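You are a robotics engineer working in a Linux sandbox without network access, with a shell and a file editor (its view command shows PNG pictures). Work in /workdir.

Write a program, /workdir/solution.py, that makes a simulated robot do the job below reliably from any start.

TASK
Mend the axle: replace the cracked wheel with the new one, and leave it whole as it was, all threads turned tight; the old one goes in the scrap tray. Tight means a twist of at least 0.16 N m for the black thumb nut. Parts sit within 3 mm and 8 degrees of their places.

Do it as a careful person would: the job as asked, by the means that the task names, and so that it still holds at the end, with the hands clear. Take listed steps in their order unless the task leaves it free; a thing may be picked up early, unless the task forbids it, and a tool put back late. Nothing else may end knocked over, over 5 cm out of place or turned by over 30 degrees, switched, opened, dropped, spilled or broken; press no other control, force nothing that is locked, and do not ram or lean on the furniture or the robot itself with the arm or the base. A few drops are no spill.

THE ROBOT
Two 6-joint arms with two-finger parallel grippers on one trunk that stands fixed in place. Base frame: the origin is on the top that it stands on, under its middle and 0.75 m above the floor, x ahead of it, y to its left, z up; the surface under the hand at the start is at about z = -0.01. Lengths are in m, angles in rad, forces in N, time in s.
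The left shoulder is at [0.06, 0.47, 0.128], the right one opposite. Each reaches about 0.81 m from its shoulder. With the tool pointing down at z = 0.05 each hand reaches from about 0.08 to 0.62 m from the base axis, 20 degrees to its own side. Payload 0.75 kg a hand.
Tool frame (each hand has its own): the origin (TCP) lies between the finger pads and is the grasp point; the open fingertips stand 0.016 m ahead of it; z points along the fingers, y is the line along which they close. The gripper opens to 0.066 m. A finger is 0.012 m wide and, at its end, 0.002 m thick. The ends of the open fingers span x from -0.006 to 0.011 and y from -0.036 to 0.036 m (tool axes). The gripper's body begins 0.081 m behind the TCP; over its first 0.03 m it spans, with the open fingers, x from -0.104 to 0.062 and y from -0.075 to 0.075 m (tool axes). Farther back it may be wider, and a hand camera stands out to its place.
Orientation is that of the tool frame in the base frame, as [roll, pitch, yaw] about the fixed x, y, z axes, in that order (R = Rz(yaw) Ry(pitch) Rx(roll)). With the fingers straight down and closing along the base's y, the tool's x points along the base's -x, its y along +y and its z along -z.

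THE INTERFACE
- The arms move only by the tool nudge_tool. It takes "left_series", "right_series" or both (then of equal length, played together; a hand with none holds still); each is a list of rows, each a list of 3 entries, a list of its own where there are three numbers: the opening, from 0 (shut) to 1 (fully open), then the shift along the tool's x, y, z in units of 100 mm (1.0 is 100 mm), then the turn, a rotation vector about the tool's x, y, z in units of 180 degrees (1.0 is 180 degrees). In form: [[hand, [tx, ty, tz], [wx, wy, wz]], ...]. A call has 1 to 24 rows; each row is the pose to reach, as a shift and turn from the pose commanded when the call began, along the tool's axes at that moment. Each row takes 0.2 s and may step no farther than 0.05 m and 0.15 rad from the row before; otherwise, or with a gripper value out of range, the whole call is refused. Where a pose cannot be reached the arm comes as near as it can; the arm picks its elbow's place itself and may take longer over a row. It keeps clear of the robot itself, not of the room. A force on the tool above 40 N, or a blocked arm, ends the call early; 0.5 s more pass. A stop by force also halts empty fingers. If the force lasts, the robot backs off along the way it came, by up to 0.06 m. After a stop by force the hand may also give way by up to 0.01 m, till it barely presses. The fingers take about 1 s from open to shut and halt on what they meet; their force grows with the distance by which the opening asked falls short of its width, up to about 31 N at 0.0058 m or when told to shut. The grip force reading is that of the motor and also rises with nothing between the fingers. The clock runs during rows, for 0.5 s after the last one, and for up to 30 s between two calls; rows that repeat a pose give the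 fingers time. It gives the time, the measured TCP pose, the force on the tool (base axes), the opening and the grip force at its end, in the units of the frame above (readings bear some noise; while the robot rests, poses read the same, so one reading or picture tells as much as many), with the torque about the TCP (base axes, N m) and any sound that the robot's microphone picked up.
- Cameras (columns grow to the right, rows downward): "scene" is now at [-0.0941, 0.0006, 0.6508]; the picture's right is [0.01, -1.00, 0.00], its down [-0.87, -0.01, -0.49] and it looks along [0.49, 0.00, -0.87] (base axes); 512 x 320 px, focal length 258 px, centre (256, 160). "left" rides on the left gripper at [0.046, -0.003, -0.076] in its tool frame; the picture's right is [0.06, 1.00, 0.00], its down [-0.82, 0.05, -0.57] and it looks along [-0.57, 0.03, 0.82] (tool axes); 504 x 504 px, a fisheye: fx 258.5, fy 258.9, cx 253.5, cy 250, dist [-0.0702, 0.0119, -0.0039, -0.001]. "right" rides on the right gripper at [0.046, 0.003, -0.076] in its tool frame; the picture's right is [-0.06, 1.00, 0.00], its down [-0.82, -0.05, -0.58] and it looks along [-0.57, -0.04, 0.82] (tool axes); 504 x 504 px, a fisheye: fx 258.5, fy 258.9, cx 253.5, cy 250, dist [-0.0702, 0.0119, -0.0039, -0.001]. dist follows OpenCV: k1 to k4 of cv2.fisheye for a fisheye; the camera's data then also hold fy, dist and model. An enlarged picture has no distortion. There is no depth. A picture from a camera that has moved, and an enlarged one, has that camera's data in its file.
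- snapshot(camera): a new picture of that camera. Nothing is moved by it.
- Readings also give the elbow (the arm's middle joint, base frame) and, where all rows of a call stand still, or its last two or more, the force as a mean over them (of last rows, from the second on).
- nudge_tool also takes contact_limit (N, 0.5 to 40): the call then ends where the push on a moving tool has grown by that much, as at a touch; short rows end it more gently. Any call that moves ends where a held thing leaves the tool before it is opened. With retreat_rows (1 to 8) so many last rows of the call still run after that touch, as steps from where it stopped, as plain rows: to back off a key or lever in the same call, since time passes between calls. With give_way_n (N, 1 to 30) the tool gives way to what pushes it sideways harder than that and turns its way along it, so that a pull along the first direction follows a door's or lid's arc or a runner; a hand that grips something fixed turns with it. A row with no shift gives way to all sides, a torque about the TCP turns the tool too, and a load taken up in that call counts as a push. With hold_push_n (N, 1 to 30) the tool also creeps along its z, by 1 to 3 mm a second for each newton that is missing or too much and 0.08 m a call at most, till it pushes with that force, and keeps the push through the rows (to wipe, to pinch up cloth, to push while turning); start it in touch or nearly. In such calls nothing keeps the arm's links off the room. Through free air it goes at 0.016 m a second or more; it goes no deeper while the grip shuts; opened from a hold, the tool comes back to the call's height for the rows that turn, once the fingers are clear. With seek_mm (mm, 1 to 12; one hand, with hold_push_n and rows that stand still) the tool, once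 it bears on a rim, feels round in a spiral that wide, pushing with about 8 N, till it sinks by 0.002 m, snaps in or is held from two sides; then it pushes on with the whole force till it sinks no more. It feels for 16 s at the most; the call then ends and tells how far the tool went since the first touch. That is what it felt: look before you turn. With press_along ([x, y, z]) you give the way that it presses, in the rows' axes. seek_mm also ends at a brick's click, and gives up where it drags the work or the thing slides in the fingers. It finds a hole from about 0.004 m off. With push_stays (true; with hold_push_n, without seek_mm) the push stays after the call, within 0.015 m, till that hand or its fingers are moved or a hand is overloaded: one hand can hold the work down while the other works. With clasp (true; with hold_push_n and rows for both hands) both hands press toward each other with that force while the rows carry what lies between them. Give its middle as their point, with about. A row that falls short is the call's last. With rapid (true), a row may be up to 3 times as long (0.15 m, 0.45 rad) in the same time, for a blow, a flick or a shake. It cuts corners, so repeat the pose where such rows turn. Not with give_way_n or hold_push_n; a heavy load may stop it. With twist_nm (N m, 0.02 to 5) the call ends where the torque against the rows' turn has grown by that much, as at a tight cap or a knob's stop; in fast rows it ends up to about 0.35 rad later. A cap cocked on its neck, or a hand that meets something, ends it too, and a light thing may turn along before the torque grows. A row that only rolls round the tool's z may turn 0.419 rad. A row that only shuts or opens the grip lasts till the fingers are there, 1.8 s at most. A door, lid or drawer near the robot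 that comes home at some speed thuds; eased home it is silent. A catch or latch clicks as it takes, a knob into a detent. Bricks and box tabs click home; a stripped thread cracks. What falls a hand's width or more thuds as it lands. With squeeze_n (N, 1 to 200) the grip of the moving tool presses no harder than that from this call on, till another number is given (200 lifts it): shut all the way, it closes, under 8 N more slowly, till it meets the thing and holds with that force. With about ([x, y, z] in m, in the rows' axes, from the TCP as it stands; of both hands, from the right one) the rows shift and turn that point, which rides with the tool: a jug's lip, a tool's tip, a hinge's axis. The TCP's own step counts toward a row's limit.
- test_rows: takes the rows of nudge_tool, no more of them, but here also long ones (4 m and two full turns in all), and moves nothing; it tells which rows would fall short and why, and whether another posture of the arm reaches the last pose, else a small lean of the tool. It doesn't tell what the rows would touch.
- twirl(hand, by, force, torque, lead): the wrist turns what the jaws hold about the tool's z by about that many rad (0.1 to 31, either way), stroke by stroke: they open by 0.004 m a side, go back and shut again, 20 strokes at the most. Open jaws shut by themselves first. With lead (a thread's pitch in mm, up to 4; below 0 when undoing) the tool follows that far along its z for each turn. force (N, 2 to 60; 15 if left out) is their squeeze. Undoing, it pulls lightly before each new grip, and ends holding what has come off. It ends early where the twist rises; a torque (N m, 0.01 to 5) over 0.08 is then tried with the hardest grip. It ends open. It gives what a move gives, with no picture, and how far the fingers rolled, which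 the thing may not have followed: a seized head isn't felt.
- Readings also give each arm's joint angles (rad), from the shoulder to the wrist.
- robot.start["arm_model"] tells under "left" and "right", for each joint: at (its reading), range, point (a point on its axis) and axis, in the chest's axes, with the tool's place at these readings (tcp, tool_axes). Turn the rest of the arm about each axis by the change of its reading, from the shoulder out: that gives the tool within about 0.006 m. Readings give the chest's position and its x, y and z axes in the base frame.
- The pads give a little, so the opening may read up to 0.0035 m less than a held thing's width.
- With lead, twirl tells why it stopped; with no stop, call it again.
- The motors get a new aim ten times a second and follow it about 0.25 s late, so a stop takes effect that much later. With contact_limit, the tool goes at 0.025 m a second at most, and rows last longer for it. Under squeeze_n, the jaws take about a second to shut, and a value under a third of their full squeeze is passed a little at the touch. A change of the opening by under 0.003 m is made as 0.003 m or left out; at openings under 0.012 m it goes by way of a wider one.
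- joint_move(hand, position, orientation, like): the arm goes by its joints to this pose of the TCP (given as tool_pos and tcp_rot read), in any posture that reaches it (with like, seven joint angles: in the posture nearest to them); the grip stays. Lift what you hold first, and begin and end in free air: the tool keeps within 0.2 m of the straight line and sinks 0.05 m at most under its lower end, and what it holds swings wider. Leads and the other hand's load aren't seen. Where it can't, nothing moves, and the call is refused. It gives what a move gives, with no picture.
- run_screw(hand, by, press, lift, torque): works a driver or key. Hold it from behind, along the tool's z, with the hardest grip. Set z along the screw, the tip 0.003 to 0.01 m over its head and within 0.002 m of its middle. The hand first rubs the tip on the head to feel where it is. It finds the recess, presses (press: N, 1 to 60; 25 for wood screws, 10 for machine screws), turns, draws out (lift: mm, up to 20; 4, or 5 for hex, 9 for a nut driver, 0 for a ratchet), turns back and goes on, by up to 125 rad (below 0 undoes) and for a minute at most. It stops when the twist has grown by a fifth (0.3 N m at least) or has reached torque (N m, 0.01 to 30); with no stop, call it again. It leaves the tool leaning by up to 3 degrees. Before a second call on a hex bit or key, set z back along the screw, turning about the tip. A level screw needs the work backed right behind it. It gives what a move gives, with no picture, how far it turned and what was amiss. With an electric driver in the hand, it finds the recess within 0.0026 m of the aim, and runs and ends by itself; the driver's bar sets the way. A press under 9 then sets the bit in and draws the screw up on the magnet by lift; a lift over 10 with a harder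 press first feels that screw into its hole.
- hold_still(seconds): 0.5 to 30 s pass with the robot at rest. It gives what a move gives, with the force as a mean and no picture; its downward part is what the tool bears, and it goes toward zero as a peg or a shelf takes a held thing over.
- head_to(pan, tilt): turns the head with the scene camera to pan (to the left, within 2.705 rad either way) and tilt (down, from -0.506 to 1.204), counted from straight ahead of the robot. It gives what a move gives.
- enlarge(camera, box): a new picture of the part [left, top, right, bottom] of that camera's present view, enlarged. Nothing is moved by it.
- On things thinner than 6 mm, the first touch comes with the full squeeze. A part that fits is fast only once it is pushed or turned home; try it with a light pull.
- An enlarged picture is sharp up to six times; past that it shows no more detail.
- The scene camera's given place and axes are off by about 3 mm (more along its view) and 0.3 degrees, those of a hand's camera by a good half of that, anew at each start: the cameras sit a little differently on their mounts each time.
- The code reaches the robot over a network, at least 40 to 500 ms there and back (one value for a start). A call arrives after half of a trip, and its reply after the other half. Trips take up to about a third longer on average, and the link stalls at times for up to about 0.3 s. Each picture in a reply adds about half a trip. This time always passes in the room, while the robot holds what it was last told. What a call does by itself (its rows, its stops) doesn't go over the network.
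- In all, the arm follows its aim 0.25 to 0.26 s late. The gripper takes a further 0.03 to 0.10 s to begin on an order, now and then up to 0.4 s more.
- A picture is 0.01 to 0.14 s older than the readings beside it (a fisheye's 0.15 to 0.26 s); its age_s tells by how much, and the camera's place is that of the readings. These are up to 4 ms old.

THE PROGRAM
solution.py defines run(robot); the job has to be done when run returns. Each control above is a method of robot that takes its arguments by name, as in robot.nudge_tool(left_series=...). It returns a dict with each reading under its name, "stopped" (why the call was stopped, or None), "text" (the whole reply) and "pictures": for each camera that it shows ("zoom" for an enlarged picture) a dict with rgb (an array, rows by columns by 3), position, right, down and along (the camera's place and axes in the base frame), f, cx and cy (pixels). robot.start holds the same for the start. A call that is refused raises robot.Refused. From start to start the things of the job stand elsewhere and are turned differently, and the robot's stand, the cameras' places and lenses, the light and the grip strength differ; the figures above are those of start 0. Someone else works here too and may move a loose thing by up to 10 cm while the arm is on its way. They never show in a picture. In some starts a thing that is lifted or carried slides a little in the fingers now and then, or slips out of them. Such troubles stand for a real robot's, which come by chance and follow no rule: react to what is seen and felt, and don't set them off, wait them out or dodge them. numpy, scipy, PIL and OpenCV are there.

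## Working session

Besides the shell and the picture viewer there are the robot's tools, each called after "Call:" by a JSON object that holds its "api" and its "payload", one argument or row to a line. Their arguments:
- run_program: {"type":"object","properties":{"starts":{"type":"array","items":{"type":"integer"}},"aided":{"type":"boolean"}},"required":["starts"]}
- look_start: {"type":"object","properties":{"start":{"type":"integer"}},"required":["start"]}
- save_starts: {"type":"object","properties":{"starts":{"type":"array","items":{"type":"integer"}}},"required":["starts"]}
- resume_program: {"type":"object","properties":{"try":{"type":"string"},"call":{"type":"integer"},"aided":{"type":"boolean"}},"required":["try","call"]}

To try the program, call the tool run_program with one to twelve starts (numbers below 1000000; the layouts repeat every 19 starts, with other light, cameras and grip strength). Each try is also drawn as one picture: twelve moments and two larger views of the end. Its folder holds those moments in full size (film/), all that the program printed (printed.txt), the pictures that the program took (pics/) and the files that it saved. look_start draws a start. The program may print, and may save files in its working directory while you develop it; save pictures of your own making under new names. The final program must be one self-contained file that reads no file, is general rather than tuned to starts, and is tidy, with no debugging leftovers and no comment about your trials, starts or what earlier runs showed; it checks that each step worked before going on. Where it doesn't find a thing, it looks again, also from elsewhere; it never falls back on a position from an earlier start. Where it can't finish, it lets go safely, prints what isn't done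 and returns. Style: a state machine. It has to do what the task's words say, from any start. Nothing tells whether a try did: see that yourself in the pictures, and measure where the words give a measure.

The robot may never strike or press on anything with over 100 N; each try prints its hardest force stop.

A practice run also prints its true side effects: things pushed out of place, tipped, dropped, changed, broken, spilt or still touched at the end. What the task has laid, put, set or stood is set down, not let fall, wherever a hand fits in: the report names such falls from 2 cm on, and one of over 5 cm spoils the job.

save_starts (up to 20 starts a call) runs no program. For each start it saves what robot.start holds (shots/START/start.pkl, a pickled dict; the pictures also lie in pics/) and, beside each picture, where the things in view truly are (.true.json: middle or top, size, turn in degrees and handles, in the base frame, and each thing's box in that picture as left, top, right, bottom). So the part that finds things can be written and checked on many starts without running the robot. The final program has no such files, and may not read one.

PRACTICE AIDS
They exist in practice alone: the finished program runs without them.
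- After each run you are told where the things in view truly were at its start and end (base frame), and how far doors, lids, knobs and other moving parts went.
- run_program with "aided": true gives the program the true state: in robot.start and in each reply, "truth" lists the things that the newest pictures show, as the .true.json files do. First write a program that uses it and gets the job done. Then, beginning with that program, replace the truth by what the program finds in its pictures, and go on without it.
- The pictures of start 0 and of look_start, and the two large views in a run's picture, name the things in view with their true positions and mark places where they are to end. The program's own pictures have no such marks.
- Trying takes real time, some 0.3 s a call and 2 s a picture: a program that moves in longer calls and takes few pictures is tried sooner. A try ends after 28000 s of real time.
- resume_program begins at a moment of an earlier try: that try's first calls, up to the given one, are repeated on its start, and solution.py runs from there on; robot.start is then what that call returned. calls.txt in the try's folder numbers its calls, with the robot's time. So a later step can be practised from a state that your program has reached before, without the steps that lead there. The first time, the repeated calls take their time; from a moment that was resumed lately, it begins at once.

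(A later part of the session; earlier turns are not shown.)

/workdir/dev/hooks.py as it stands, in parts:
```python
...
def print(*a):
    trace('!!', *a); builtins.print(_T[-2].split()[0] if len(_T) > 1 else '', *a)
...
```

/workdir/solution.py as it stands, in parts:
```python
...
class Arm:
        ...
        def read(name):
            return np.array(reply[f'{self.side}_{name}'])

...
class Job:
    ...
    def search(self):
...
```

```bash
cd /workdir && cat src/f_job.py | head -420
```

```text
# ---------------------------------------------------------------------------------------------
# The job


class State(Enum):
    FIND_AXLE = auto()
    CALIBRATE = auto()
    SURVEY = auto()
    INSPECT = auto()
    GRIP_ON_AXLE = auto()
    UNSCREW = auto()
    LIFT_OFF = auto()
    SET_ASIDE = auto()
    SCRAP = auto()
    SEARCH = auto()
    TURN_UP = auto()
    PICK_UP = auto()
    PUT_ON = auto()
    SCREW_DOWN = auto()
    TIGHTEN = auto()
    PRESS_HOME = auto()
    NEXT_STEP = auto()
    RECOVER = auto()
    GIVE_UP = auto()
    WITHDRAW = auto()
    DONE = auto()


OFF, ON = 'take off', 'put on'
STEPS = ((OFF, CAP), (OFF, NUT), (OFF, SPACER), (OFF, SHIELD), (OFF, OLD_WHEEL),
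         (ON, NEW_WHEEL), (ON, SHIELD), (ON, SPACER), (ON, NUT), (ON, CAP))
STATES_PER_STEP = 36        # a step that has taken more is given up
ROUGH_TABLE_LEVEL = -0.01
TRAVEL_HEIGHT = 0.17        # over the table, for whatever hangs lowest from a hand
HOVER = 0.05                # over the pose in which a thing is gripped or let go
# Poses to see the axle from: distance short of it, height over its shoulder, lean, yaw.
CALIBRATION_POSES = ((0.06, 0.16, 0.2, 0), (0.06, 0.135, 0, 1.5), (0.06, 0.135, 0, -1.5), (0.12, 0.13, 0, 0),
                     (0.12, 0.09, 0.35, 0), (0.04, 0.135, 0, 0), (0, 0.135, 0.3, 0))
INSPECTION_POSES = ((0.06, 0.125, 0, 0), (0.09, 0.125, 0.2, 0), (0.03, 0.13, 0, 0.7), (0.03, 0.13, 0, -0.7))
TIPPING_LEAN = 0.6          # rad that the hand can lean with its fingertips on the table
TOO_AWKWARD = 0.75
STROKE = 5.4                # rad that the wrist turns the nut with one grip
STROKE_LEAD = THREAD_PITCH * STROKE / (2 * np.pi)
TIGHT, AIMED_TWIST = 0.21, 0.25     # N m on the nut: the least to accept, and what to aim for


class Job:
    """The state machine: each state is the method of its name, and returns the state that follows."""

    def __init__(self, robot):
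        self.robot = robot
        self.arms = [Arm(robot, 'left'), Arm(robot, 'right')]
        self.arm = None             # the arm at work; the other one waits at its lookout
        self.steps, self.effort = list(STEPS), 0
        self.records, self.axle, self.table, self.head_shift = [], None, None, None
        self.sighted = None         # where the step's part was last seen, on the axle or in a hand
        self.lying_axis = UP        # which way it pointed when last seen lying
        self.held, self.lean = None, 0.0    # the held part in the tool's frame, and the lean it was taken with
        self.fast = False           # whether the step's part has been turned tight or pressed home
        self.idle_twists = []       # what the wrist's friction has read as, rolling with open fingers

    def run(self):
        state = State.FIND_AXLE
        while state is not State.DONE:
            state = self.advance(state)

    def advance(self, state):
        self.effort += 1
        try:
            state = getattr(self, state.name.lower())()
        except (Trouble, self.robot.Refused, ValueError) as trouble:    # ValueError: a fit has broken down
            print(f'{state.name}: {trouble}')
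            state = State.RECOVER
        return State.GIVE_UP if self.effort > STATES_PER_STEP and state is not State.DONE else state

    @property
    def part(self):
        return self.steps[0][1]

    @property
    def taking_off(self):
        return self.steps[0][0] == OFF

    # Getting about

    def use(self, arm):
        if arm is not self.arm and self.arm is not None:
            self.go_to_lookout()
        self.arm = arm
        return arm

    def aloft(self, position, axes):
        """A point at travel height over a position, shifted as far as the arm's reach and the head's post demand."""
        arm, hanging = self.arm, TIPS[2] + (self.part.grip_height if self.held else 0.0)
        level = ROUGH_TABLE_LEVEL if self.axle is None else self.axle[2] - SHOULDER_HEIGHT
        position = position + max(0.0, level + TRAVEL_HEIGHT + hanging - position[2]) * UP
        position = position + max(0.0, 0.31 - arm.reach(position)) * arm.outward(position)
        while arm.reach(position) > 0.5 and arm.strain(position, axes) > 0.35:
            position = position - 0.01 * arm.outward(position)
        return position + max(0.0, POST_BERTH - flat_distance(position, 0)) * unit(position * FLAT)

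    def travel(self, position, axes):
        """Go up, across and down to a pose."""
        arm = self.arm
        up, over = self.aloft(*arm.pose), self.aloft(position, axes)
        if np.linalg.norm(up - arm.pose[0]) > 8 * MM:
            arm.move(up)
        nearest = min(np.linspace(up, over, 12), key=lambda point: flat_distance(point, 0))
        if flat_distance(nearest, 0) < POST_BERTH - 0.015:
            arm.move(self.aloft(nearest, axes), axes)
        if np.linalg.norm(over - position) > 8 * MM:
            arm.move(over, axes)
        arm.move(position, axes)

    def go_to_lookout(self):
        """Take the arm high up to its own side, clear of the other one."""
        shoulder = self.arm.chain.shoulder
        y = (0.0 if self.axle is None else self.axle[1]) + 0.28 * self.arm.sign
        lookout = np.array([shoulder[0] + np.sqrt(max(0.31 ** 2 - (y - shoulder[1]) ** 2, 0.02)), y, 0.34])
        self.travel(lookout, self.arm.facing(lookout))

    def look_round(self):
        position = self.arm.pose[0]
        for yaw in (0.7, -0.7, 0.0):
            self.arm.move(position, self.arm.facing(position, yaw=yaw))
            yield self.arm.look()

    def face_axle(self, short, height, lean, yaw):
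        arm = self.arm
        short = max(short, arm.reach(self.axle) - 0.5 - 0.25 * lean)
        self.travel(self.axle - short * arm.outward(self.axle) + height * UP, arm.facing(self.axle, lean, yaw))

    def awkwardness(self, arm, position, axes):
        """How much an arm is strained, or its hand crowded, in coming down to a pose over the table."""
        clearance = self.table.clearance(self.part, position + hand_outline(self.part.opening) @ axes.T)
        return arm.strain(position + HOVER * UP, axes) + 45 * max(0.0, 0.015 - clearance)

    def best_axes(self, arm, place, lean):
        """How awkward it is at best for an arm to hold the step's part at a place, and the tool's axes for that."""
        part = self.part
        if flat_distance(place, self.axle) < 10 * MM and place[2] > self.axle[2] - 10 * MM:
            axes = arm.facing(place, lean)
            return arm.strain(self.axle + (AXLE_LENGTH + part.grip_height + 0.018) * UP - axes @ TIPS, axes), axes
        options = []
        for yaw in sorted(np.linspace(-2.5, 2.5, 15), key=abs):
            axes = arm.facing(place, lean, yaw)
            awkward = self.awkwardness(arm, place + part.grip_height * UP - axes @ TIPS, axes)
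            options.append((awkward + 0.01 * abs(yaw), axes))
            if awkward == 0:
                break
        return min(options, key=lambda option: option[0])

    def best_spot(self, arm, lean):
        """Where an arm does best to lay the step's part aside: the cost, the place and the tool's axes."""
        for cost, spot in self.table.free_spots(self.part, arm)[:150]:
            awkward, axes = self.best_axes(arm, spot, lean)
            if awkward < 0.05:
                return cost, spot, axes
        return np.inf, None, None

    def plan_grip(self, place):
        """Choose the arm and the lean for taking the step's part from a place to its goal.

        Returns the tool's axes, or None if no hand fits in there.
        """
        goal, options = self.table.tray if self.part is OLD_WHEEL else self.axle, []
        for arm in self.arms:
            cost = max(arm.reach(place), arm.reach(goal))
            if self.carry_on() is State.SET_ASIDE and self.part not in self.table.places:
                cost += self.best_spot(arm, 0.0)[0]
            for lean in (0.0, 0.2, 0.3, 0.4, 0.5):
                awkward, axes = self.best_axes(arm, place, lean)
                awkward += self.best_axes(arm, goal, lean)[0]
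                if awkward < TOO_AWKWARD:
                    options.append((cost + awkward + 0.4 * lean, arm, lean, axes))
        if not options:
            return None
        _, arm, self.lean, axes = min(options, key=lambda option: option[0])
        self.use(arm)
        return axes

    def leaning_cost(self, arm, place, upright, *leans):
        """How awkward it is for an arm to hold a toppled part at a place, both upright and with some leans."""
        if upright[:, 0] @ arm.outward(place) > 0.6:
            return np.inf
        return max(self.awkwardness(arm, *leaning_pose(self.part, place, upright, lean)) for lean in (0.0, *leans))

    def plan_toppled_grip(self, place):
        """Choose the arm for a toppled part: by its rim where the fingers fit in, else by its faces.

        Returns the tool's upright axes, its lean, the way of leaning that rights the part, and the width to grip.
        """
        part, axis, options = self.part, self.lying_axis, []
        lines = circle(1.0, 6) if axis[2] == -1 else [unit(np.cross(axis, UP))]
        grips = [(line, lean, part.grip_width) for line in lines for lean in np.linspace(0, TIPPING_LEAN, 3)]
        if abs(axis[2]) < 0.3:
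            grips.append((unit(axis * FLAT), 0.0, part.height))
        for arm, (line, lean, width), way in product(self.arms, grips, (1, -1)):
            upright = np.c_[np.cross(UP, way * line), way * line, -UP]
            awkward = self.leaning_cost(arm, place, upright, -way * lean)
            cost = awkward - lean + 0.1 * upright[:, 0] @ arm.outward(place) + 0.25 * (width != part.grip_width)
            if awkward < TOO_AWKWARD:
                options.append((cost, arm, upright, -way * lean, way, width))
        if not options:
            raise Trouble(f'no hand fits in to set the {part.name} upright')
        _, arm, *grip = min(options, key=lambda option: option[0])
        self.use(arm)
        return grip

    def plan_tipping_spot(self):
        """A free place, and upright axes from which the tool can lean both ways there."""
        for _, spot in self.table.free_spots(self.part, self.arm)[:1500:10]:
            for yaw in (1.5, -1.5, 1.0, -1.0, 2.0, -2.0, 0.5, -0.5, 0.0):
                upright = self.arm.facing(spot, yaw=yaw)
                if self.leaning_cost(self.arm, spot, upright, TIPPING_LEAN, -TIPPING_LEAN) < 0.05:
                    return spot, upright
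        raise Trouble(f'there is no room to set the {self.part.name} upright')

    def carrying_pose(self, place, axes):
        """The tool's pose, near the given axes, in which the held part stands upright at a place."""
        axes = turn_between(axes @ self.held.axis, UP) @ axes
        return place - axes @ self.held.base, axes

    # Seeing

    def look_from_head(self):
        """A picture from the head camera, shifted so that it agrees with the hands on where the axle stands."""
        picture = self.robot.snapshot(camera='scene')['pictures']['scene']
        view = View(picture, np.array(picture['position']), camera_axes(picture))
        if self.head_shift is None:
            found = fit_near(view, STACK_SHAPE, self.axle, UP, 25 * MM, reaches=(3, 2, 2), tilt_sd=1e-4,
                             shift_sd=[0.02, 0.02, 0.01 * MM])
            self.head_shift = (self.axle - found.base) * (found.quality > CLEARLY_SEEN)
        view.position = view.position + self.head_shift
        return view

    def look_over_table(self):
        """Pictures from both lookouts and from the head."""
        working, views = self.arm, []
        try:
            for self.arm in sorted(self.arms, key=lambda arm: arm is not working):
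                self.go_to_lookout()
                if not (self.held and self.arm is working):
                    views += self.look_round()
        finally:
            self.arm = working
        return views + [self.look_from_head()]

    def record_axle(self, arm, view):
        """Add what a picture shows of the assembled axle to the calibration; tells whether it shows it."""
        found = find_stack(view, ROUGH_TABLE_LEVEL if self.axle is None else self.axle[2] - SHOULDER_HEIGHT)
        if found.quality < 0.5 and self.axle is not None:
            found = fit_near(view, STACK_SHAPE, self.axle, UP, 15 * MM)
        if found.quality < 0.5:
            return False
        middle = found.base + NUT.seat * found.axis
        self.records.append((arm, arm.angles, view.axes @ (middle - view.position), view.axes @ found.axis))
        self.axle = fit_arm_errors(self.records) - NUT.seat * UP
        return True

    def sight_axle(self, view):
        """Where the axle stands for the arm as it is now, going by the parts under the step's one."""
        found = fit_shape(view, axle_below(self.part.seat), self.axle, UP, (12, 8, 5, 3, 2, 2),
                          [0.01, 0.01, 0.3 * MM if self.part.seat else 0.01 * MM], 1e-4)
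        trusted = found.quality > CLEARLY_SEEN and np.linalg.norm(found.base - self.axle) < 4 * MM
        return found.base if trusted else self.axle

    def sight_on_axle(self):
        """The step's part on the axle: its place, and how far it is over its seat; None if it is not there."""
        part = self.part
        shape = part.shape if part is CAP else part.shape + Shape(solids=((0, 4, 0, 45),))  # the axle hides some of it
        play = 0.3 * MM if part.seat else 0.01
        for pose in INSPECTION_POSES:
            self.face_axle(*pose)
            view = self.arm.look_at(self.axle + max(part.seat, 0.04) * UP, max(0.05, 1.1 * part.radius))
            axle = self.sight_axle(view)
            fits = [fit_shape(view, shape, axle + height * UP, UP, (8, 6, 4, 3, 2, 2), [play, play, 0.01], 0.01)
                    for height in np.arange(part.seat, AXLE_LENGTH + 2 * MM, 2 * MM)]
            found = max(fits, key=lambda fit: fit.quality * (flat_distance(fit.base, axle) < 4 * MM))
            if found.quality > CLEARLY_SEEN and (part.seat or has_colour(view, part, found.base)):
                ray = found.base - view.position
                centred = found.base + ray * ((axle - found.base)[:2] @ ray[:2]) / (ray[:2] @ ray[:2]) * bool(part.seat)
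                return centred, centred[2] - axle[2] - part.seat
        return None

    def sight_held(self):
        """Measure anew how the part sits in the fingers, where it may have slid."""
        position, axes = self.arm.pose
        base, axis = position + axes @ self.held.base, axes @ self.held.axis
        view, found = self.arm.look_at(base, self.part.radius + 0.022), Sighting(base, axis, CLEARLY_SEEN)
        for slid in np.array([0, 3, -3, 6, 9, -6]) * MM:
            fit = fit_near(view, self.part.shape, base - slid * UP, axis, 6 * MM, reaches=(12, 10, 8, 6, 4, 3, 2, 2),
                           shift_sd=[0.02, 0.02, 5 * MM], tilt_sd=0.05)
            found = max(found, fit, key=lambda sighting: sighting.quality)
            if found.quality > 0.7:
                break
        self.held = Sighting(axes.T @ (found.base - position), axes.T @ found.axis, found.quality)

    def places_to_try(self):
        """Where the step's part may lie: where it last was, then wherever it shows from a safe height."""
        part, last = self.part, self.table.places.get(self.part)
        if last is not None:
            yield last
        near = next(place for place in (last, self.sighted, self.axle) if place is not None)
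        places = self.table.likely_places(self.look_over_table(), part)
        for place in sorted(places, key=lambda place: flat_distance(place, near) > 0.13)[:6]:
            arm = self.use(min(self.arms, key=lambda arm: arm.reach(place)))
            axes = arm.facing(place)
            self.travel(self.aloft(place, axes), axes)
            arm.set_opening(FULL_OPENING)
            found = sight_lying(arm.look_at(place, part.radius + 0.03), part, place)
            if found is not None:
                yield np.r_[found.base[:2], place[2]]

    # Handling

    def grip_at(self, position, axes, width):
        """Come down round the step's part and shut the fingers on it."""
        arm, part = self.arm, self.part
        arm.set_opening(part.opening)
        arm.settle(position + 22 * MM * UP, axes, 2.5 * MM, 4 * MM)
        arm.settle(position + 5 * MM * UP, axes, 1 * MM)
        left = arm.lower(position)
        if left > 6.5 * MM:
            raise Trouble(f'the fingers met something before they were round the {part.name}')
        if left > 0.5 * MM:
            arm.relax()
        arm.grip(width)

    def grip_part(self, place, axes):
        """Take hold of the step's part where it stands upright."""
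        tips = place + (self.part.grip_height + 5 * MM * self.lean) * UP
        self.grip_at(tips - axes @ TIPS, axes, self.part.grip_width)
        position, axes = self.arm.pose
        self.held = Sighting(axes.T @ (place - position) * [1, 0, 1], axes.T @ UP, 1.0)

    def let_go(self):
        self.arm.relax()
        self.held = None
        self.arm.set_opening(max(self.part.opening, self.arm.opening))

    def straighten_up(self, place, upright):
        self.arm.move(self.arm.pose[0] + 25 * MM * UP, speed=0.05)
        self.arm.move(*leaning_pose(self.part, place + HOVER * UP, upright))

    def set_down(self, place, axes):
        """Carry the held part to a place, feel down until it stands there, and let go."""
        arm = self.arm
        self.travel(*self.carrying_pose(place + HOVER * UP, axes))
        self.sight_held()
        position, axes = self.carrying_pose(place, axes)
        position = position + max(0.0, (place - position - axes @ TIPS)[2]) * UP
        arm.settle(position + HOVER * UP, axes, 3 * MM, 6 * MM)
        if arm.lower(position + 12 * MM * UP, 5 * MM) > 3 * MM or arm.lower(position - 8 * MM * UP) > 17 * MM:
            raise Trouble(f'something is in the way of the {self.part.name}')
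        position, axes = arm.pose
        base, tips = position + axes @ self.held.base, position + axes @ TIPS
        self.table.places[self.part] = np.r_[base[:2], min(base[2], tips[2])]
        self.let_go()
        arm.move(position + HOVER * UP, speed=0.05)

    def thread_on(self, axle, axes):
        """Try round the axle's tip until the held part slides over it."""
        arm, step = self.arm, 1.5 * MM if self.part.seat else 2.5 * MM
        for offset in np.vstack([np.zeros(3), circle(step, 6), circle(2 * step, 8)]):
            position, upright = self.carrying_pose(axle + offset + AXLE_LENGTH * UP, axes)
            arm.settle(position + 5 * MM * UP, upright)
            if arm.work_down(position - 8 * MM * UP, 2 * MM):
                return
            arm.relax()
            arm.move(arm.pose[0] + 9 * MM * UP, speed=0.03)
            self.sight_held()
        raise Trouble(f'the {self.part.name} does not go over the axle')

    def approach_nut(self):
        axes = self.arm.facing(self.axle)
        self.travel(self.aloft(self.sighted, axes), axes)
        self.arm.set_opening(NUT.opening)
        self.arm.settle(self.sighted + (TIPS[2] + NUT.grip_height + 3 * MM) * UP, axes, 2 * MM)

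    def grip_nut(self, rolled):
        """Take a new grip on the nut with the wrist rolled to an angle."""
        arm = self.arm
        self.let_go()
        arm.roll(rolled - arm.rolled)
        self.idle_twists.append(abs(arm.moment[2]))
        axes = turn_between(arm.pose[1][:, 2], -UP) @ arm.pose[1]
        arm.settle(self.sighted + (TIPS[2] + NUT.grip_height) * UP, axes, 1.2 * MM)
        arm.grip(NUT.grip_width)

    @property
    def twist(self):
        """The twist on the gripped nut: what the wrist reads beyond its own friction."""
        return self.arm.moment[2] - np.median(self.idle_twists[-7:])

    # States

    def find_axle(self):
        for arm in self.arms:
            self.record_axle(arm, arm.look())
        for self.arm in self.arms:
            self.go_to_lookout()
        for arm in self.arms:
            if self.axle is None:
                self.use(arm)
                any(self.record_axle(arm, view) for view in self.look_round())
        if self.axle is None:
            raise Trouble('the axle is not to be seen')
        return State.CALIBRATE

    def calibrate(self):
        for arm in self.arms:
            self.use(arm)
            for pose in CALIBRATION_POSES:
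                self.face_axle(*pose)
                if not self.record_axle(arm, arm.look_at(self.axle + 0.04 * UP, 0.075)):
                    self.record_axle(arm, arm.look())
            if sum(record[0] is arm for record in self.records) < 5:
```

```bash
cd /workdir && sed -n 420,640p src/f_job.py
```

```text
            if sum(record[0] is arm for record in self.records) < 5:
                raise Trouble(f'the {arm.side} camera has not seen the axle often enough')
        self.table = Table(self.axle)
        return State.SURVEY

    def survey(self):
        self.table.chart(self.look_over_table())
        return self.carry_on() if self.held else State.INSPECT

    def carry_on(self):
        """The state that takes the held part to its goal."""
        return State.SCRAP if self.part is OLD_WHEEL else State.SET_ASIDE if self.taking_off else State.PUT_ON

    def inspect(self):
        part = self.part
        nearest = min(self.arms, key=lambda arm: arm.reach(self.axle))
        self.use(nearest if part.seat else self.arm).set_opening(FULL_OPENING)
        found = self.sight_on_axle()
        if found is None:
            return State.SEARCH
        self.sighted, proud = found
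        if not self.taking_off:
            if part is NUT and not self.fast and part.seat + proud < THREAD_START + 3 * MM:
                return State.SCREW_DOWN
            if part is CAP and not self.fast and proud < 5 * MM:
                return State.PRESS_HOME
            if proud < 3 * MM:
                return State.NEXT_STEP
        self.fast = False
        return State.UNSCREW if part is NUT else State.GRIP_ON_AXLE

    def grip_on_axle(self):
        axes = self.plan_grip(self.sighted)
        if axes is None:
            raise Trouble(f'neither arm can take the {self.part.name}')
        self.travel(self.aloft(self.sighted - axes @ TIPS, axes), axes)
        self.grip_part(self.sighted, axes)
        if self.part is CAP and not self.arm.pull(14, 20, 26, 32, 38):
            self.let_go()
            raise Trouble(f'the {self.part.name} does not come off')
        return State.LIFT_OFF

    def unscrew(self):
        arm = self.arm
        self.approach_nut()
        for _ in range(14):
            self.grip_nut(STROKE / 2)
            arm.roll(-0.8, step=0.1)
            arm.roll(0.8 - STROKE, -STROKE_LEAD)
            self.sighted = self.sighted + STROKE_LEAD * UP
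            position, axes = arm.pose
            if self.sighted[2] > self.axle[2] + THREAD_START - 2.5 * MM and arm.pull(16):
                self.held, self.lean = Sighting(axes.T @ (self.sighted - position) * UP, -UP, 1.0), 0.0
                return State.LIFT_OFF
        raise Trouble('the nut does not come off its thread')

    def lift_off(self):
        arm = self.arm
        position, axes = arm.pose
        for _ in range(12):
            position = position + 12 * MM * UP
            arm.move(position, axes, speed=0.03)
            if (arm.pose[0] + axes @ self.held.base)[2] > self.axle[2] + AXLE_LENGTH + 8 * MM:
                self.sight_held()
                return self.carry_on()
            if arm.force[2] < -30:
                break
        self.let_go()
        raise Trouble(f'the {self.part.name} sticks on the axle')

    def set_aside(self):
        _, spot, axes = self.best_spot(self.arm, self.lean)
        if spot is None:
            raise Trouble(f'there is no free place for the {self.part.name}')
        self.set_down(spot, axes)
        return State.SEARCH

    def scrap(self):
        self.set_down(self.table.tray, self.best_axes(self.arm, self.table.tray, self.lean)[1])
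        return State.SEARCH

    def search(self):
        part = self.part
        for place in self.places_to_try():
            axes = self.plan_grip(place)
            if axes is None:
                continue
            hover = place + (part.grip_height + HOVER) * UP - axes @ TIPS
            if np.linalg.norm(hover - self.arm.pose[0]) > 0.02 or not self.taking_off:
                self.travel(hover, axes)
            self.arm.set_opening(FULL_OPENING)
            found = sight_lying(self.arm.look_at(place, part.radius + 0.03), part, place)
            if found is not None:
                self.table.places[part], self.lying_axis = found.base, found.axis
                if found.axis[2] < 1:
                    return State.TURN_UP
                scrapped = self.table.over_tray(found.base, 5 * MM - part.radius)
                return State.NEXT_STEP if self.taking_off and (part is not OLD_WHEEL or scrapped) else State.PICK_UP
        raise Trouble(f'the {part.name} is not to be found')

    def turn_up(self):
        """Tip a toppled part toward upright: take it with the hand leaning one way, and leave it leaning the other."""
        part, place = self.part, self.table.places[self.part]
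        upright, lean, way, width = self.plan_toppled_grip(place)
        spot, upright_there = self.plan_tipping_spot()
        self.travel(*leaning_pose(part, place + HOVER * UP, upright))
        self.grip_at(*leaning_pose(part, place, upright, lean), width)
        self.straighten_up(place, upright)
        self.table.places[part] = spot
        self.travel(*leaning_pose(part, spot + HOVER * UP, upright_there))
        position, axes = leaning_pose(part, spot, upright_there, way * TIPPING_LEAN)
        self.arm.move(position + 15 * MM * UP, axes, speed=0.05)
        self.arm.lower(position - 10 * MM * UP)
        self.let_go()
        self.straighten_up(spot, upright_there)
        return State.SEARCH

    def pick_up(self):
        place = self.table.places[self.part]
        self.grip_part(place, self.arm.pose[1])
        self.arm.move(self.arm.pose[0] + HOVER * UP, speed=0.05)
        self.sight_held()
        del self.table.places[self.part]
        return self.carry_on()

    def put_on(self):
        arm, part = self.arm, self.part
        axes = arm.facing(self.axle, self.lean)
        self.travel(*self.carrying_pose(self.axle + (AXLE_LENGTH + 18 * MM) * UP, axes))
        self.sight_held()
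        arm.settle(*self.carrying_pose(self.axle + (AXLE_LENGTH + 8 * MM) * UP, axes), 1.5 * MM)
        axle = self.sight_axle(arm.look_at(self.axle + 0.04 * UP, 0.06))
        self.thread_on(axle, axes)
        rest = self.carrying_pose(axle + (THREAD_START if part is NUT else part.seat) * UP, axes)[0]
        if not arm.work_down(rest - 2 * MM * UP, 8 * MM, guided=True) and (arm.pose[0] - rest)[2] > 18 * MM:
            return State.LIFT_OFF
        self.let_go()
        arm.move(arm.pose[0] + 25 * MM * UP, speed=0.05)
        return State.INSPECT

    def screw_down(self):
        self.approach_nut()
        for _ in range(14):
            self.grip_nut(-STROKE / 2)
            self.arm.relax(8)
            for _ in range(3):
                if self.arm.roll(STROKE / 3, STROKE_LEAD / 3, 0.1, twist_nm=0.12) or self.twist > 0.13:
                    return State.TIGHTEN
                self.sighted[2] = max(self.sighted[2] - STROKE_LEAD / 3, self.axle[2] + NUT.seat)
        raise Trouble('the nut does not run down its thread')

    def tighten(self):
        """Turn on in small steps until several readings agree that the nut is tight, for single ones jitter."""
        self.grip_nut(0.0)
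        twists = [0.0] * 5
        while len(twists) < 30 and sorted(twists)[-5] < AIMED_TWIST and min(twists[-2:]) < 1.4 * AIMED_TWIST:
            self.arm.roll(0.03)
            twists.append(self.twist)
        self.fast = sorted(twists)[-2] > TIGHT
        self.let_go()
        return State.INSPECT

    def press_home(self):
        arm, axes = self.arm, self.arm.facing(self.axle)
        top = self.sighted + CAP_LENGTH * UP - axes @ TIPS
        arm.set_opening(0)
        arm.settle(top + 6 * MM * UP, axes)
        arm.lower(top - 4 * MM * UP)
        for _ in range(12):
            if 'snap' in arm.heard or arm.force[2] > 33 or arm.pose[0][2] < top[2] - 5 * MM:
                break
            arm.press(3.5)
        self.fast = 'snap' in arm.heard or arm.force[2] > 33
        arm.relax()
        arm.move(top + 15 * MM * UP, speed=0.05)
        return State.INSPECT

    def next_step(self):
        del self.steps[0]
        self.effort, self.fast = 0, False
        for arm in self.arms:
            arm.heard = ''
        if not self.steps:
            return State.WITHDRAW
        return State.INSPECT if self.taking_off else State.SEARCH

    def recover(self):
        """Stop pushing and get clear, then find out how things stand."""
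        arm = self.arm
        if self.table is None:
            return State.FIND_AXLE
        if self.held:
            self.sighted = arm.pose[0]
        if self.held and arm.least_width:
            arm.relax()
        else:
            self.let_go()
        position = arm.pose[0]
        arm.move(position + min(HOVER, (self.aloft(*arm.pose) - position)[2]) * UP, speed=0.05)
        return State.SURVEY if self.held or self.table.tray is None else State.INSPECT

    def give_up(self):
        if self.held:
            with suppress(Trouble, self.robot.Refused):
                self.set_aside()
        print('Not done:', ', '.join(f'{way} the {part.name}' for way, part in self.steps))
        return self.withdraw()

    def withdraw(self):
        with suppress(Trouble, self.robot.Refused):
            self.arm.relax()
            self.arm.set_opening(FULL_OPENING)
            self.go_to_lookout()
        return State.DONE


def run(robot):
    Job(robot).run()
```

```bash
cd /workdir && python - <<'E'
import ast,re,collections
src=open('solution.py').read()
t=ast.parse(src)
defs=[]
for n in ast.walk(t):
    if isinstance(n,(ast.FunctionDef,ast.ClassDef)): defs.append(n.name)
for n in t.body:
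    if isinstance(n,ast.Assign):
        for x in n.targets:
            for y in ast.walk(x):
                if isinstance(y,ast.Name): defs.append(y.id)
    if isinstance(n,(ast.Import,ast.ImportFrom)):
        for a in n.names: defs.append(a.asname or a.name)
for d in sorted(set(defs)):
    c=len(re.findall(r'\b'+re.escape(d)+r'\b',src))
    if c<2 and not re.search(r'State\.'+d.upper()+r'\b',src): print('unused',d)
# unused locals
for f in ast.walk(t):
    if isinstance(f,ast.FunctionDef):
        st={n.id for n in ast.walk(f) if isinstance(n,ast.Name) and isinstance(n.ctx,ast.Store)}
        ld={n.id for n in ast.walk(f) if isinstance(n,ast.Name) and isinstance(n.ctx,ast.Load)}
        args={a.arg for a in f.args.args}
        u=(st|args)-ld-{'_','self'}
        if u: print(f.name,u)
E
grep -n -i -E "start [0-9]|trial|debug|todo|earlier|open\(|truth" solution.py
```

```text
unused __add__
304:    trial = pixels + shifts[:, None]
305:    strength = np.linalg.norm(sum(sample(s, trial) * across[:, [i]].astype(np.float32)
340:    trial, across = view.project(points - shifts[:, None]), outline_pixels(view, points, tangents)[2]
342:    contrast = np.abs(sample(brightness, trial + 3 * across) - sample(brightness, trial - 3 * across))
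```

```bash
cd /workdir && grep -c probes src/c_vision.py; sed -i 's/\btrial\b/probe/g' src/c_vision.py && grep -n "\bprobe\b" src/*.py && cat src/*.py > solution.py && awk 'length>120' solution.py && python -c "import solution" && cp solution.py dev/final_v3.py
```

```text
0
src/c_vision.py:161:    probe = pixels + shifts[:, None]
src/c_vision.py:162:    strength = np.linalg.norm(sum(sample(s, probe) * across[:, [i]].astype(np.float32)
src/c_vision.py:197:    probe, across = view.project(points - shifts[:, None]), outline_pixels(view, points, tangents)[2]
src/c_vision.py:199:    contrast = np.abs(sample(brightness, probe + 3 * across) - sample(brightness, probe - 3 * across))
```

Call:
{"api": "run_program", "payload": {
  "starts": [354468,410125,295138,806182,899283,937227,737367,117037,462591,149320]
}}

```text
start 354468: the program ran to its end; ended at 1046 s after 713 calls; force stops 0; side effects: none; picture: runs/050_start354468/film.png
truly, at the start (base frame, m): new wheel middle [0.312, 0.108, 0.013], turned 117.0 degrees; red dust shield middle [0.261, -0.032, 0.099], turned -88.0 degrees; black thumb nut middle [0.261, -0.032, 0.121], turned -88.0 degrees; blue axle cap middle [0.261, -0.032, 0.141], turned -88.0 degrees; cracked wheel middle [0.261, -0.032, 0.073], turned -88.0 degrees; scrap tray top [0.419, -0.269, -0.004], turned -78.0 degrees; scrap tray middle [0.419, -0.269, 0.008], turned -78.0 degrees; wheel leaflet middle [0.645, -0.035, 0.125], turned -87.0 degrees
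truly, at the end (base frame, m): new wheel middle [0.261, -0.032, 0.073], turned 104.0 degrees; red dust shield middle [0.261, -0.031, 0.099], turned -99.0 degrees; steel spacer middle [0.261, -0.031, 0.108], turned -92.0 degrees; black thumb nut middle [0.261, -0.032, 0.121], turned 58.0 degrees; blue axle cap middle [0.261, -0.032, 0.141], turned -92.0 degrees; cracked wheel middle [0.414, -0.271, 0.017], turned -124.0 degrees; scrap tray top [0.419, -0.269, -0.004], turned -78.0 degrees; scrap tray middle [0.419, -0.269, 0.008], turned -78.0 degrees

start 410125: the program ran to its end; ended at 1002 s after 682 calls; force stops 0; side effects: none; picture: runs/050_start410125/film.png
truly, at the start (base frame, m): new wheel middle [0.21, 0.181, 0.016], turned -47.0 degrees; red dust shield middle [0.242, 0.011, 0.102], turned -95.0 degrees; black thumb nut middle [0.242, 0.011, 0.124], turned -95.0 degrees; blue axle cap middle [0.242, 0.011, 0.144], turned -95.0 degrees; cracked wheel middle [0.242, 0.011, 0.076], turned -95.0 degrees; scrap tray top [0.182, -0.256, -0.001], turned -98.0 degrees; scrap tray middle [0.182, -0.256, 0.011], turned -98.0 degrees; wheel leaflet middle [0.552, -0.098, 0.128], turned -111.0 degrees
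truly, at the end (base frame, m): new wheel middle [0.242, 0.011, 0.076], turned -52.0 degrees; red dust shield middle [0.243, 0.011, 0.102], turned -88.0 degrees; steel spacer middle [0.242, 0.011, 0.111], turned -91.0 degrees; black thumb nut middle [0.242, 0.011, 0.124], turned 51.0 degrees; blue axle cap middle [0.242, 0.011, 0.144], turned -95.0 degrees; cracked wheel middle [0.183, -0.253, 0.02], turned 133.0 degrees; scrap tray top [0.182, -0.256, -0.001], turned -98.0 degrees; scrap tray middle [0.182, -0.256, 0.011], turned -98.0 degrees; wheel leaflet middle [0.552, -0.098, 0.128], turned -111.0 degrees

start 295138: the program ran to its end; ended at 1067 s after 714 calls; force stops 0; side effects: none; picture: runs/050_start295138/film.png
truly, at the start (base frame, m): new wheel middle [0.277, 0.224, 0.017], turned 41.0 degrees; red dust shield middle [0.275, -0.011, 0.102], turned -98.0 degrees; black thumb nut middle [0.275, -0.011, 0.124], turned -98.0 degrees; blue axle cap middle [0.275, -0.011, 0.144], turned -98.0 degrees; cracked wheel middle [0.275, -0.011, 0.077], turned -98.0 degrees; scrap tray top [0.198, -0.279, 0.0], turned -58.0 degrees; scrap tray middle [0.198, -0.279, 0.012], turned -58.0 degrees; wheel leaflet middle [0.623, -0.072, 0.128], turned -93.0 degrees
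truly, at the end (base frame, m): new wheel middle [0.275, -0.01, 0.077], turned 24.0 degrees; red dust shield middle [0.275, -0.01, 0.102], turned -97.0 degrees; steel spacer middle [0.276, -0.011, 0.112], turned -89.0 degrees; black thumb nut middle [0.275, -0.011, 0.124], turned 50.0 degrees; blue axle cap middle [0.275, -0.011, 0.144], turned -93.0 degrees; cracked wheel middle [0.194, -0.278, 0.021], turned -109.0 degrees; scrap tray top [0.198, -0.279, 0.0], turned -58.0 degrees; scrap tray middle [0.198, -0.279, 0.012], turned -58.0 degrees; wheel leaflet middle [0.623, -0.072, 0.128], turned -93.0 degrees

start 806182: the program ran to its end; ended at 1338 s after 803 calls; force stops 0; side effects: none; picture: runs/050_start806182/film.png
truly, at the start (base frame, m): new wheel middle [0.239, 0.171, 0.019], turned 85.0 degrees; red dust shield middle [0.199, -0.007, 0.105], turned -82.0 degrees; black thumb nut middle [0.199, -0.007, 0.127], turned -82.0 degrees; blue axle cap middle [0.199, -0.007, 0.147], turned -82.0 degrees; cracked wheel middle [0.199, -0.007, 0.079], turned -82.0 degrees; scrap tray top [0.242, -0.203, 0.002], turned -97.0 degrees; scrap tray middle [0.242, -0.203, 0.014], turned -97.0 degrees; wheel leaflet middle [0.541, 0.102, 0.131], turned -87.0 degrees
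truly, at the end (base frame, m): new wheel middle [0.199, -0.007, 0.079], turned 71.0 degrees; red dust shield middle [0.2, -0.008, 0.105], turned -83.0 degrees; steel spacer middle [0.199, -0.007, 0.114], turned -38.0 degrees; black thumb nut middle [0.199, -0.007, 0.127], turned 65.0 degrees; blue axle cap middle [0.199, -0.007, 0.147], turned -83.0 degrees; cracked wheel middle [0.236, -0.206, 0.023], turned -99.0 degrees; scrap tray top [0.242, -0.203, 0.002], turned -97.0 degrees; scrap tray middle [0.242, -0.203, 0.014], turned -97.0 degrees; wheel leaflet middle [0.541, 0.102, 0.131], turned -87.0 degrees
PICK_UP: the fingers closed to 0 mm instead of 20 mm

start 899283: the program ran to its end; ended at 1224 s after 724 calls; force stops 0; side effects: none; picture: runs/050_start899283/film.png
truly, at the start (base frame, m): new wheel middle [0.255, 0.277, 0.016], turned -38.0 degrees; red dust shield middle [0.28, -0.003, 0.102], turned -92.0 degrees; black thumb nut middle [0.28, -0.003, 0.124], turned -92.0 degrees; blue axle cap middle [0.28, -0.003, 0.144], turned -92.0 degrees; cracked wheel middle [0.28, -0.003, 0.076], turned -92.0 degrees; scrap tray top [0.297, -0.301, -0.001], turned -70.0 degrees; scrap tray middle [0.297, -0.301, 0.011], turned -70.0 degrees; wheel leaflet middle [0.618, 0.074, 0.128], turned -78.0 degrees
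truly, at the end (base frame, m): new wheel middle [0.28, -0.003, 0.076], turned -58.0 degrees; red dust shield middle [0.28, -0.002, 0.102], turned -99.0 degrees; steel spacer middle [0.28, -0.003, 0.111], turned -92.0 degrees; black thumb nut middle [0.28, -0.003, 0.124], turned 53.0 degrees; blue axle cap middle [0.28, -0.003, 0.144], turned -88.0 degrees; cracked wheel middle [0.293, -0.302, 0.02], turned -124.0 degrees; scrap tray top [0.297, -0.301, -0.001], turned -70.0 degrees; scrap tray middle [0.297, -0.301, 0.011], turned -70.0 degrees; wheel leaflet middle [0.618, 0.074, 0.128], turned -78.0 degrees

start 937227: the program ran to its end; ended at 1110 s after 710 calls; force stops 0; side effects: none; picture: runs/050_start937227/film.png
truly, at the start (base frame, m): new wheel middle [0.291, 0.218, 0.013], turned 79.0 degrees; red dust shield middle [0.213, 0.035, 0.099], turned -90.0 degrees; black thumb nut middle [0.213, 0.035, 0.121], turned -90.0 degrees; blue axle cap middle [0.213, 0.035, 0.141], turned -90.0 degrees; cracked wheel middle [0.213, 0.035, 0.073], turned -90.0 degrees; scrap tray top [0.285, -0.142, -0.004], turned -75.0 degrees; scrap tray middle [0.285, -0.142, 0.008], turned -75.0 degrees; wheel leaflet middle [0.592, 0.119, 0.125], turned -90.0 degrees
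truly, at the end (base frame, m): new wheel middle [0.213, 0.035, 0.073], turned 56.0 degrees; red dust shield middle [0.213, 0.035, 0.099], turned -85.0 degrees; steel spacer middle [0.213, 0.034, 0.108], turned -93.0 degrees; black thumb nut middle [0.213, 0.035, 0.121], turned 51.0 degrees; blue axle cap middle [0.213, 0.035, 0.141], turned -93.0 degrees; cracked wheel middle [0.285, -0.146, 0.017], turned -109.0 degrees; scrap tray top [0.285, -0.142, -0.004], turned -75.0 degrees; scrap tray middle [0.285, -0.142, 0.008], turned -75.0 degrees; wheel leaflet middle [0.592, 0.119, 0.125], turned -90.0 degrees

start 737367: the program ran to its end; ended at 1246 s after 749 calls; force stops 0; side effects: none; picture: runs/050_start737367/film.png
truly, at the start (base frame, m): new wheel middle [0.173, 0.299, 0.012], turned 112.0 degrees; red dust shield middle [0.243, 0.002, 0.097], turned -90.0 degrees; black thumb nut middle [0.243, 0.002, 0.119], turned -90.0 degrees; blue axle cap middle [0.243, 0.002, 0.139], turned -90.0 degrees; cracked wheel middle [0.243, 0.002, 0.072], turned -90.0 degrees; scrap tray top [0.167, -0.231, -0.005], turned -75.0 degrees; scrap tray middle [0.167, -0.231, 0.007], turned -75.0 degrees; wheel leaflet middle [0.606, 0.039, 0.123], turned -91.0 degrees
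truly, at the end (base frame, m): new wheel middle [0.243, 0.002, 0.072], turned -46.0 degrees; red dust shield middle [0.243, 0.003, 0.097], turned -95.0 degrees; steel spacer middle [0.243, 0.003, 0.107], turned -88.0 degrees; black thumb nut middle [0.243, 0.002, 0.119], turned 57.0 degrees; blue axle cap middle [0.243, 0.002, 0.139], turned -92.0 degrees; cracked wheel middle [0.165, -0.228, 0.016], turned -94.0 degrees; scrap tray top [0.167, -0.231, -0.005], turned -75.0 degrees; scrap tray middle [0.167, -0.231, 0.007], turned -75.0 degrees

start 117037: the program ran to its end; ended at 840 s after 455 calls; force stops 0; side effects: none; picture: runs/050_start117037/film.png
truly, at the start (base frame, m): new wheel middle [0.304, 0.234, 0.012], turned -6.0 degrees; red dust shield middle [0.297, -0.033, 0.098], turned -87.0 degrees; black thumb nut middle [0.297, -0.033, 0.12], turned -87.0 degrees; blue axle cap middle [0.297, -0.033, 0.14], turned -87.0 degrees; cracked wheel middle [0.297, -0.033, 0.072], turned -87.0 degrees; scrap tray top [0.315, -0.326, -0.005], turned -116.0 degrees; scrap tray middle [0.315, -0.326, 0.007], turned -116.0 degrees; wheel leaflet middle [0.633, -0.13, 0.124], turned -95.0 degrees
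truly, at the end (base frame, m): new wheel middle [0.304, 0.234, 0.012], turned -6.0 degrees; red dust shield middle [0.298, -0.034, 0.098], turned -70.0 degrees; steel spacer middle [0.29, 0.049, 0.0], turned -77.0 degrees; black thumb nut middle [0.184, -0.171, -0.002], turned 129.0 degrees; blue axle cap middle [0.102, -0.15, -0.001], turned -69.0 degrees; cracked wheel middle [0.298, -0.034, 0.072], turned -90.0 degrees; scrap tray top [0.315, -0.326, -0.005], turned -116.0 degrees; scrap tray middle [0.315, -0.326, 0.007], turned -116.0 degrees; wheel leaflet middle [0.633, -0.13, 0.124], turned -95.0 degrees
GRIP_ON_AXLE: the fingers closed to 8 mm instead of 20 mm
TURN_UP: no hand fits in to set the spacer upright
TURN_UP: no hand fits in to set the spacer upright
TURN_UP: no hand fits in to set the spacer upright
TURN_UP: no hand fits in to set the spacer upright
TURN_UP: no hand fits in to set the spacer upright
TURN_UP: no hand fits in to set the spacer upright
TURN_UP: no hand fits in to set the spacer upright
TURN_UP: no hand fits in to set the spacer upright
Not done: take off the spacer, take off the dust shield, take off the cracked wheel, put on the new wheel, put on the dust shield, put on the spacer, put on the thumb nut, put on the axle cap

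start 462591: the program ran to its end; ended at 1333 s after 749 calls; force stops 0; side effects: none; picture: runs/050_start462591/film.png
truly, at the start (base frame, m): new wheel middle [0.143, 0.235, 0.019], turned -79.0 degrees; red dust shield middle [0.286, -0.01, 0.104], turned -90.0 degrees; black thumb nut middle [0.286, -0.01, 0.126], turned -90.0 degrees; blue axle cap middle [0.286, -0.01, 0.147], turned -90.0 degrees; cracked wheel middle [0.286, -0.01, 0.079], turned -90.0 degrees; scrap tray top [0.396, -0.284, 0.002], turned -84.0 degrees; scrap tray middle [0.396, -0.284, 0.014], turned -84.0 degrees
truly, at the end (base frame, m): new wheel middle [0.286, -0.01, 0.079], turned 50.0 degrees; red dust shield middle [0.286, -0.01, 0.104], turned -88.0 degrees; steel spacer middle [0.286, -0.01, 0.114], turned -87.0 degrees; black thumb nut middle [0.286, -0.01, 0.126], turned 44.0 degrees; blue axle cap middle [0.286, -0.01, 0.147], turned -94.0 degrees; cracked wheel middle [0.391, -0.287, 0.023], turned -125.0 degrees; scrap tray top [0.396, -0.284, 0.002], turned -84.0 degrees; scrap tray middle [0.396, -0.284, 0.014], turned -84.0 degrees

start 149320: the program ran to its end; ended at 1043 s after 691 calls; force stops 0; side effects: none; picture: runs/050_start149320/film.png
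truly, at the start (base frame, m): new wheel middle [0.236, 0.187, 0.011], turned 10.0 degrees; red dust shield middle [0.192, 0.017, 0.097], turned -77.0 degrees; black thumb nut middle [0.192, 0.017, 0.119], turned -77.0 degrees; blue axle cap middle [0.192, 0.017, 0.139], turned -77.0 degrees; cracked wheel middle [0.192, 0.017, 0.071], turned -77.0 degrees; scrap tray top [0.269, -0.195, -0.006], turned -74.0 degrees; wheel leaflet middle [0.496, 0.129, 0.123], turned -63.0 degrees; scrap tray middle [0.269, -0.195, 0.006], turned -74.0 degrees
truly, at the end (base frame, m): new wheel middle [0.192, 0.017, 0.071], turned -5.0 degrees; red dust shield middle [0.192, 0.017, 0.097], turned -79.0 degrees; steel spacer middle [0.192, 0.016, 0.106], turned -82.0 degrees; black thumb nut middle [0.192, 0.017, 0.119], turned 64.0 degrees; blue axle cap middle [0.192, 0.017, 0.139], turned -97.0 degrees; cracked wheel middle [0.265, -0.194, 0.015], turned -100.0 degrees; scrap tray top [0.269, -0.195, -0.006], turned -74.0 degrees; scrap tray middle [0.269, -0.195, 0.006], turned -74.0 degrees; wheel leaflet middle [0.496, 0.129, 0.123], turned -63.0 degrees
```

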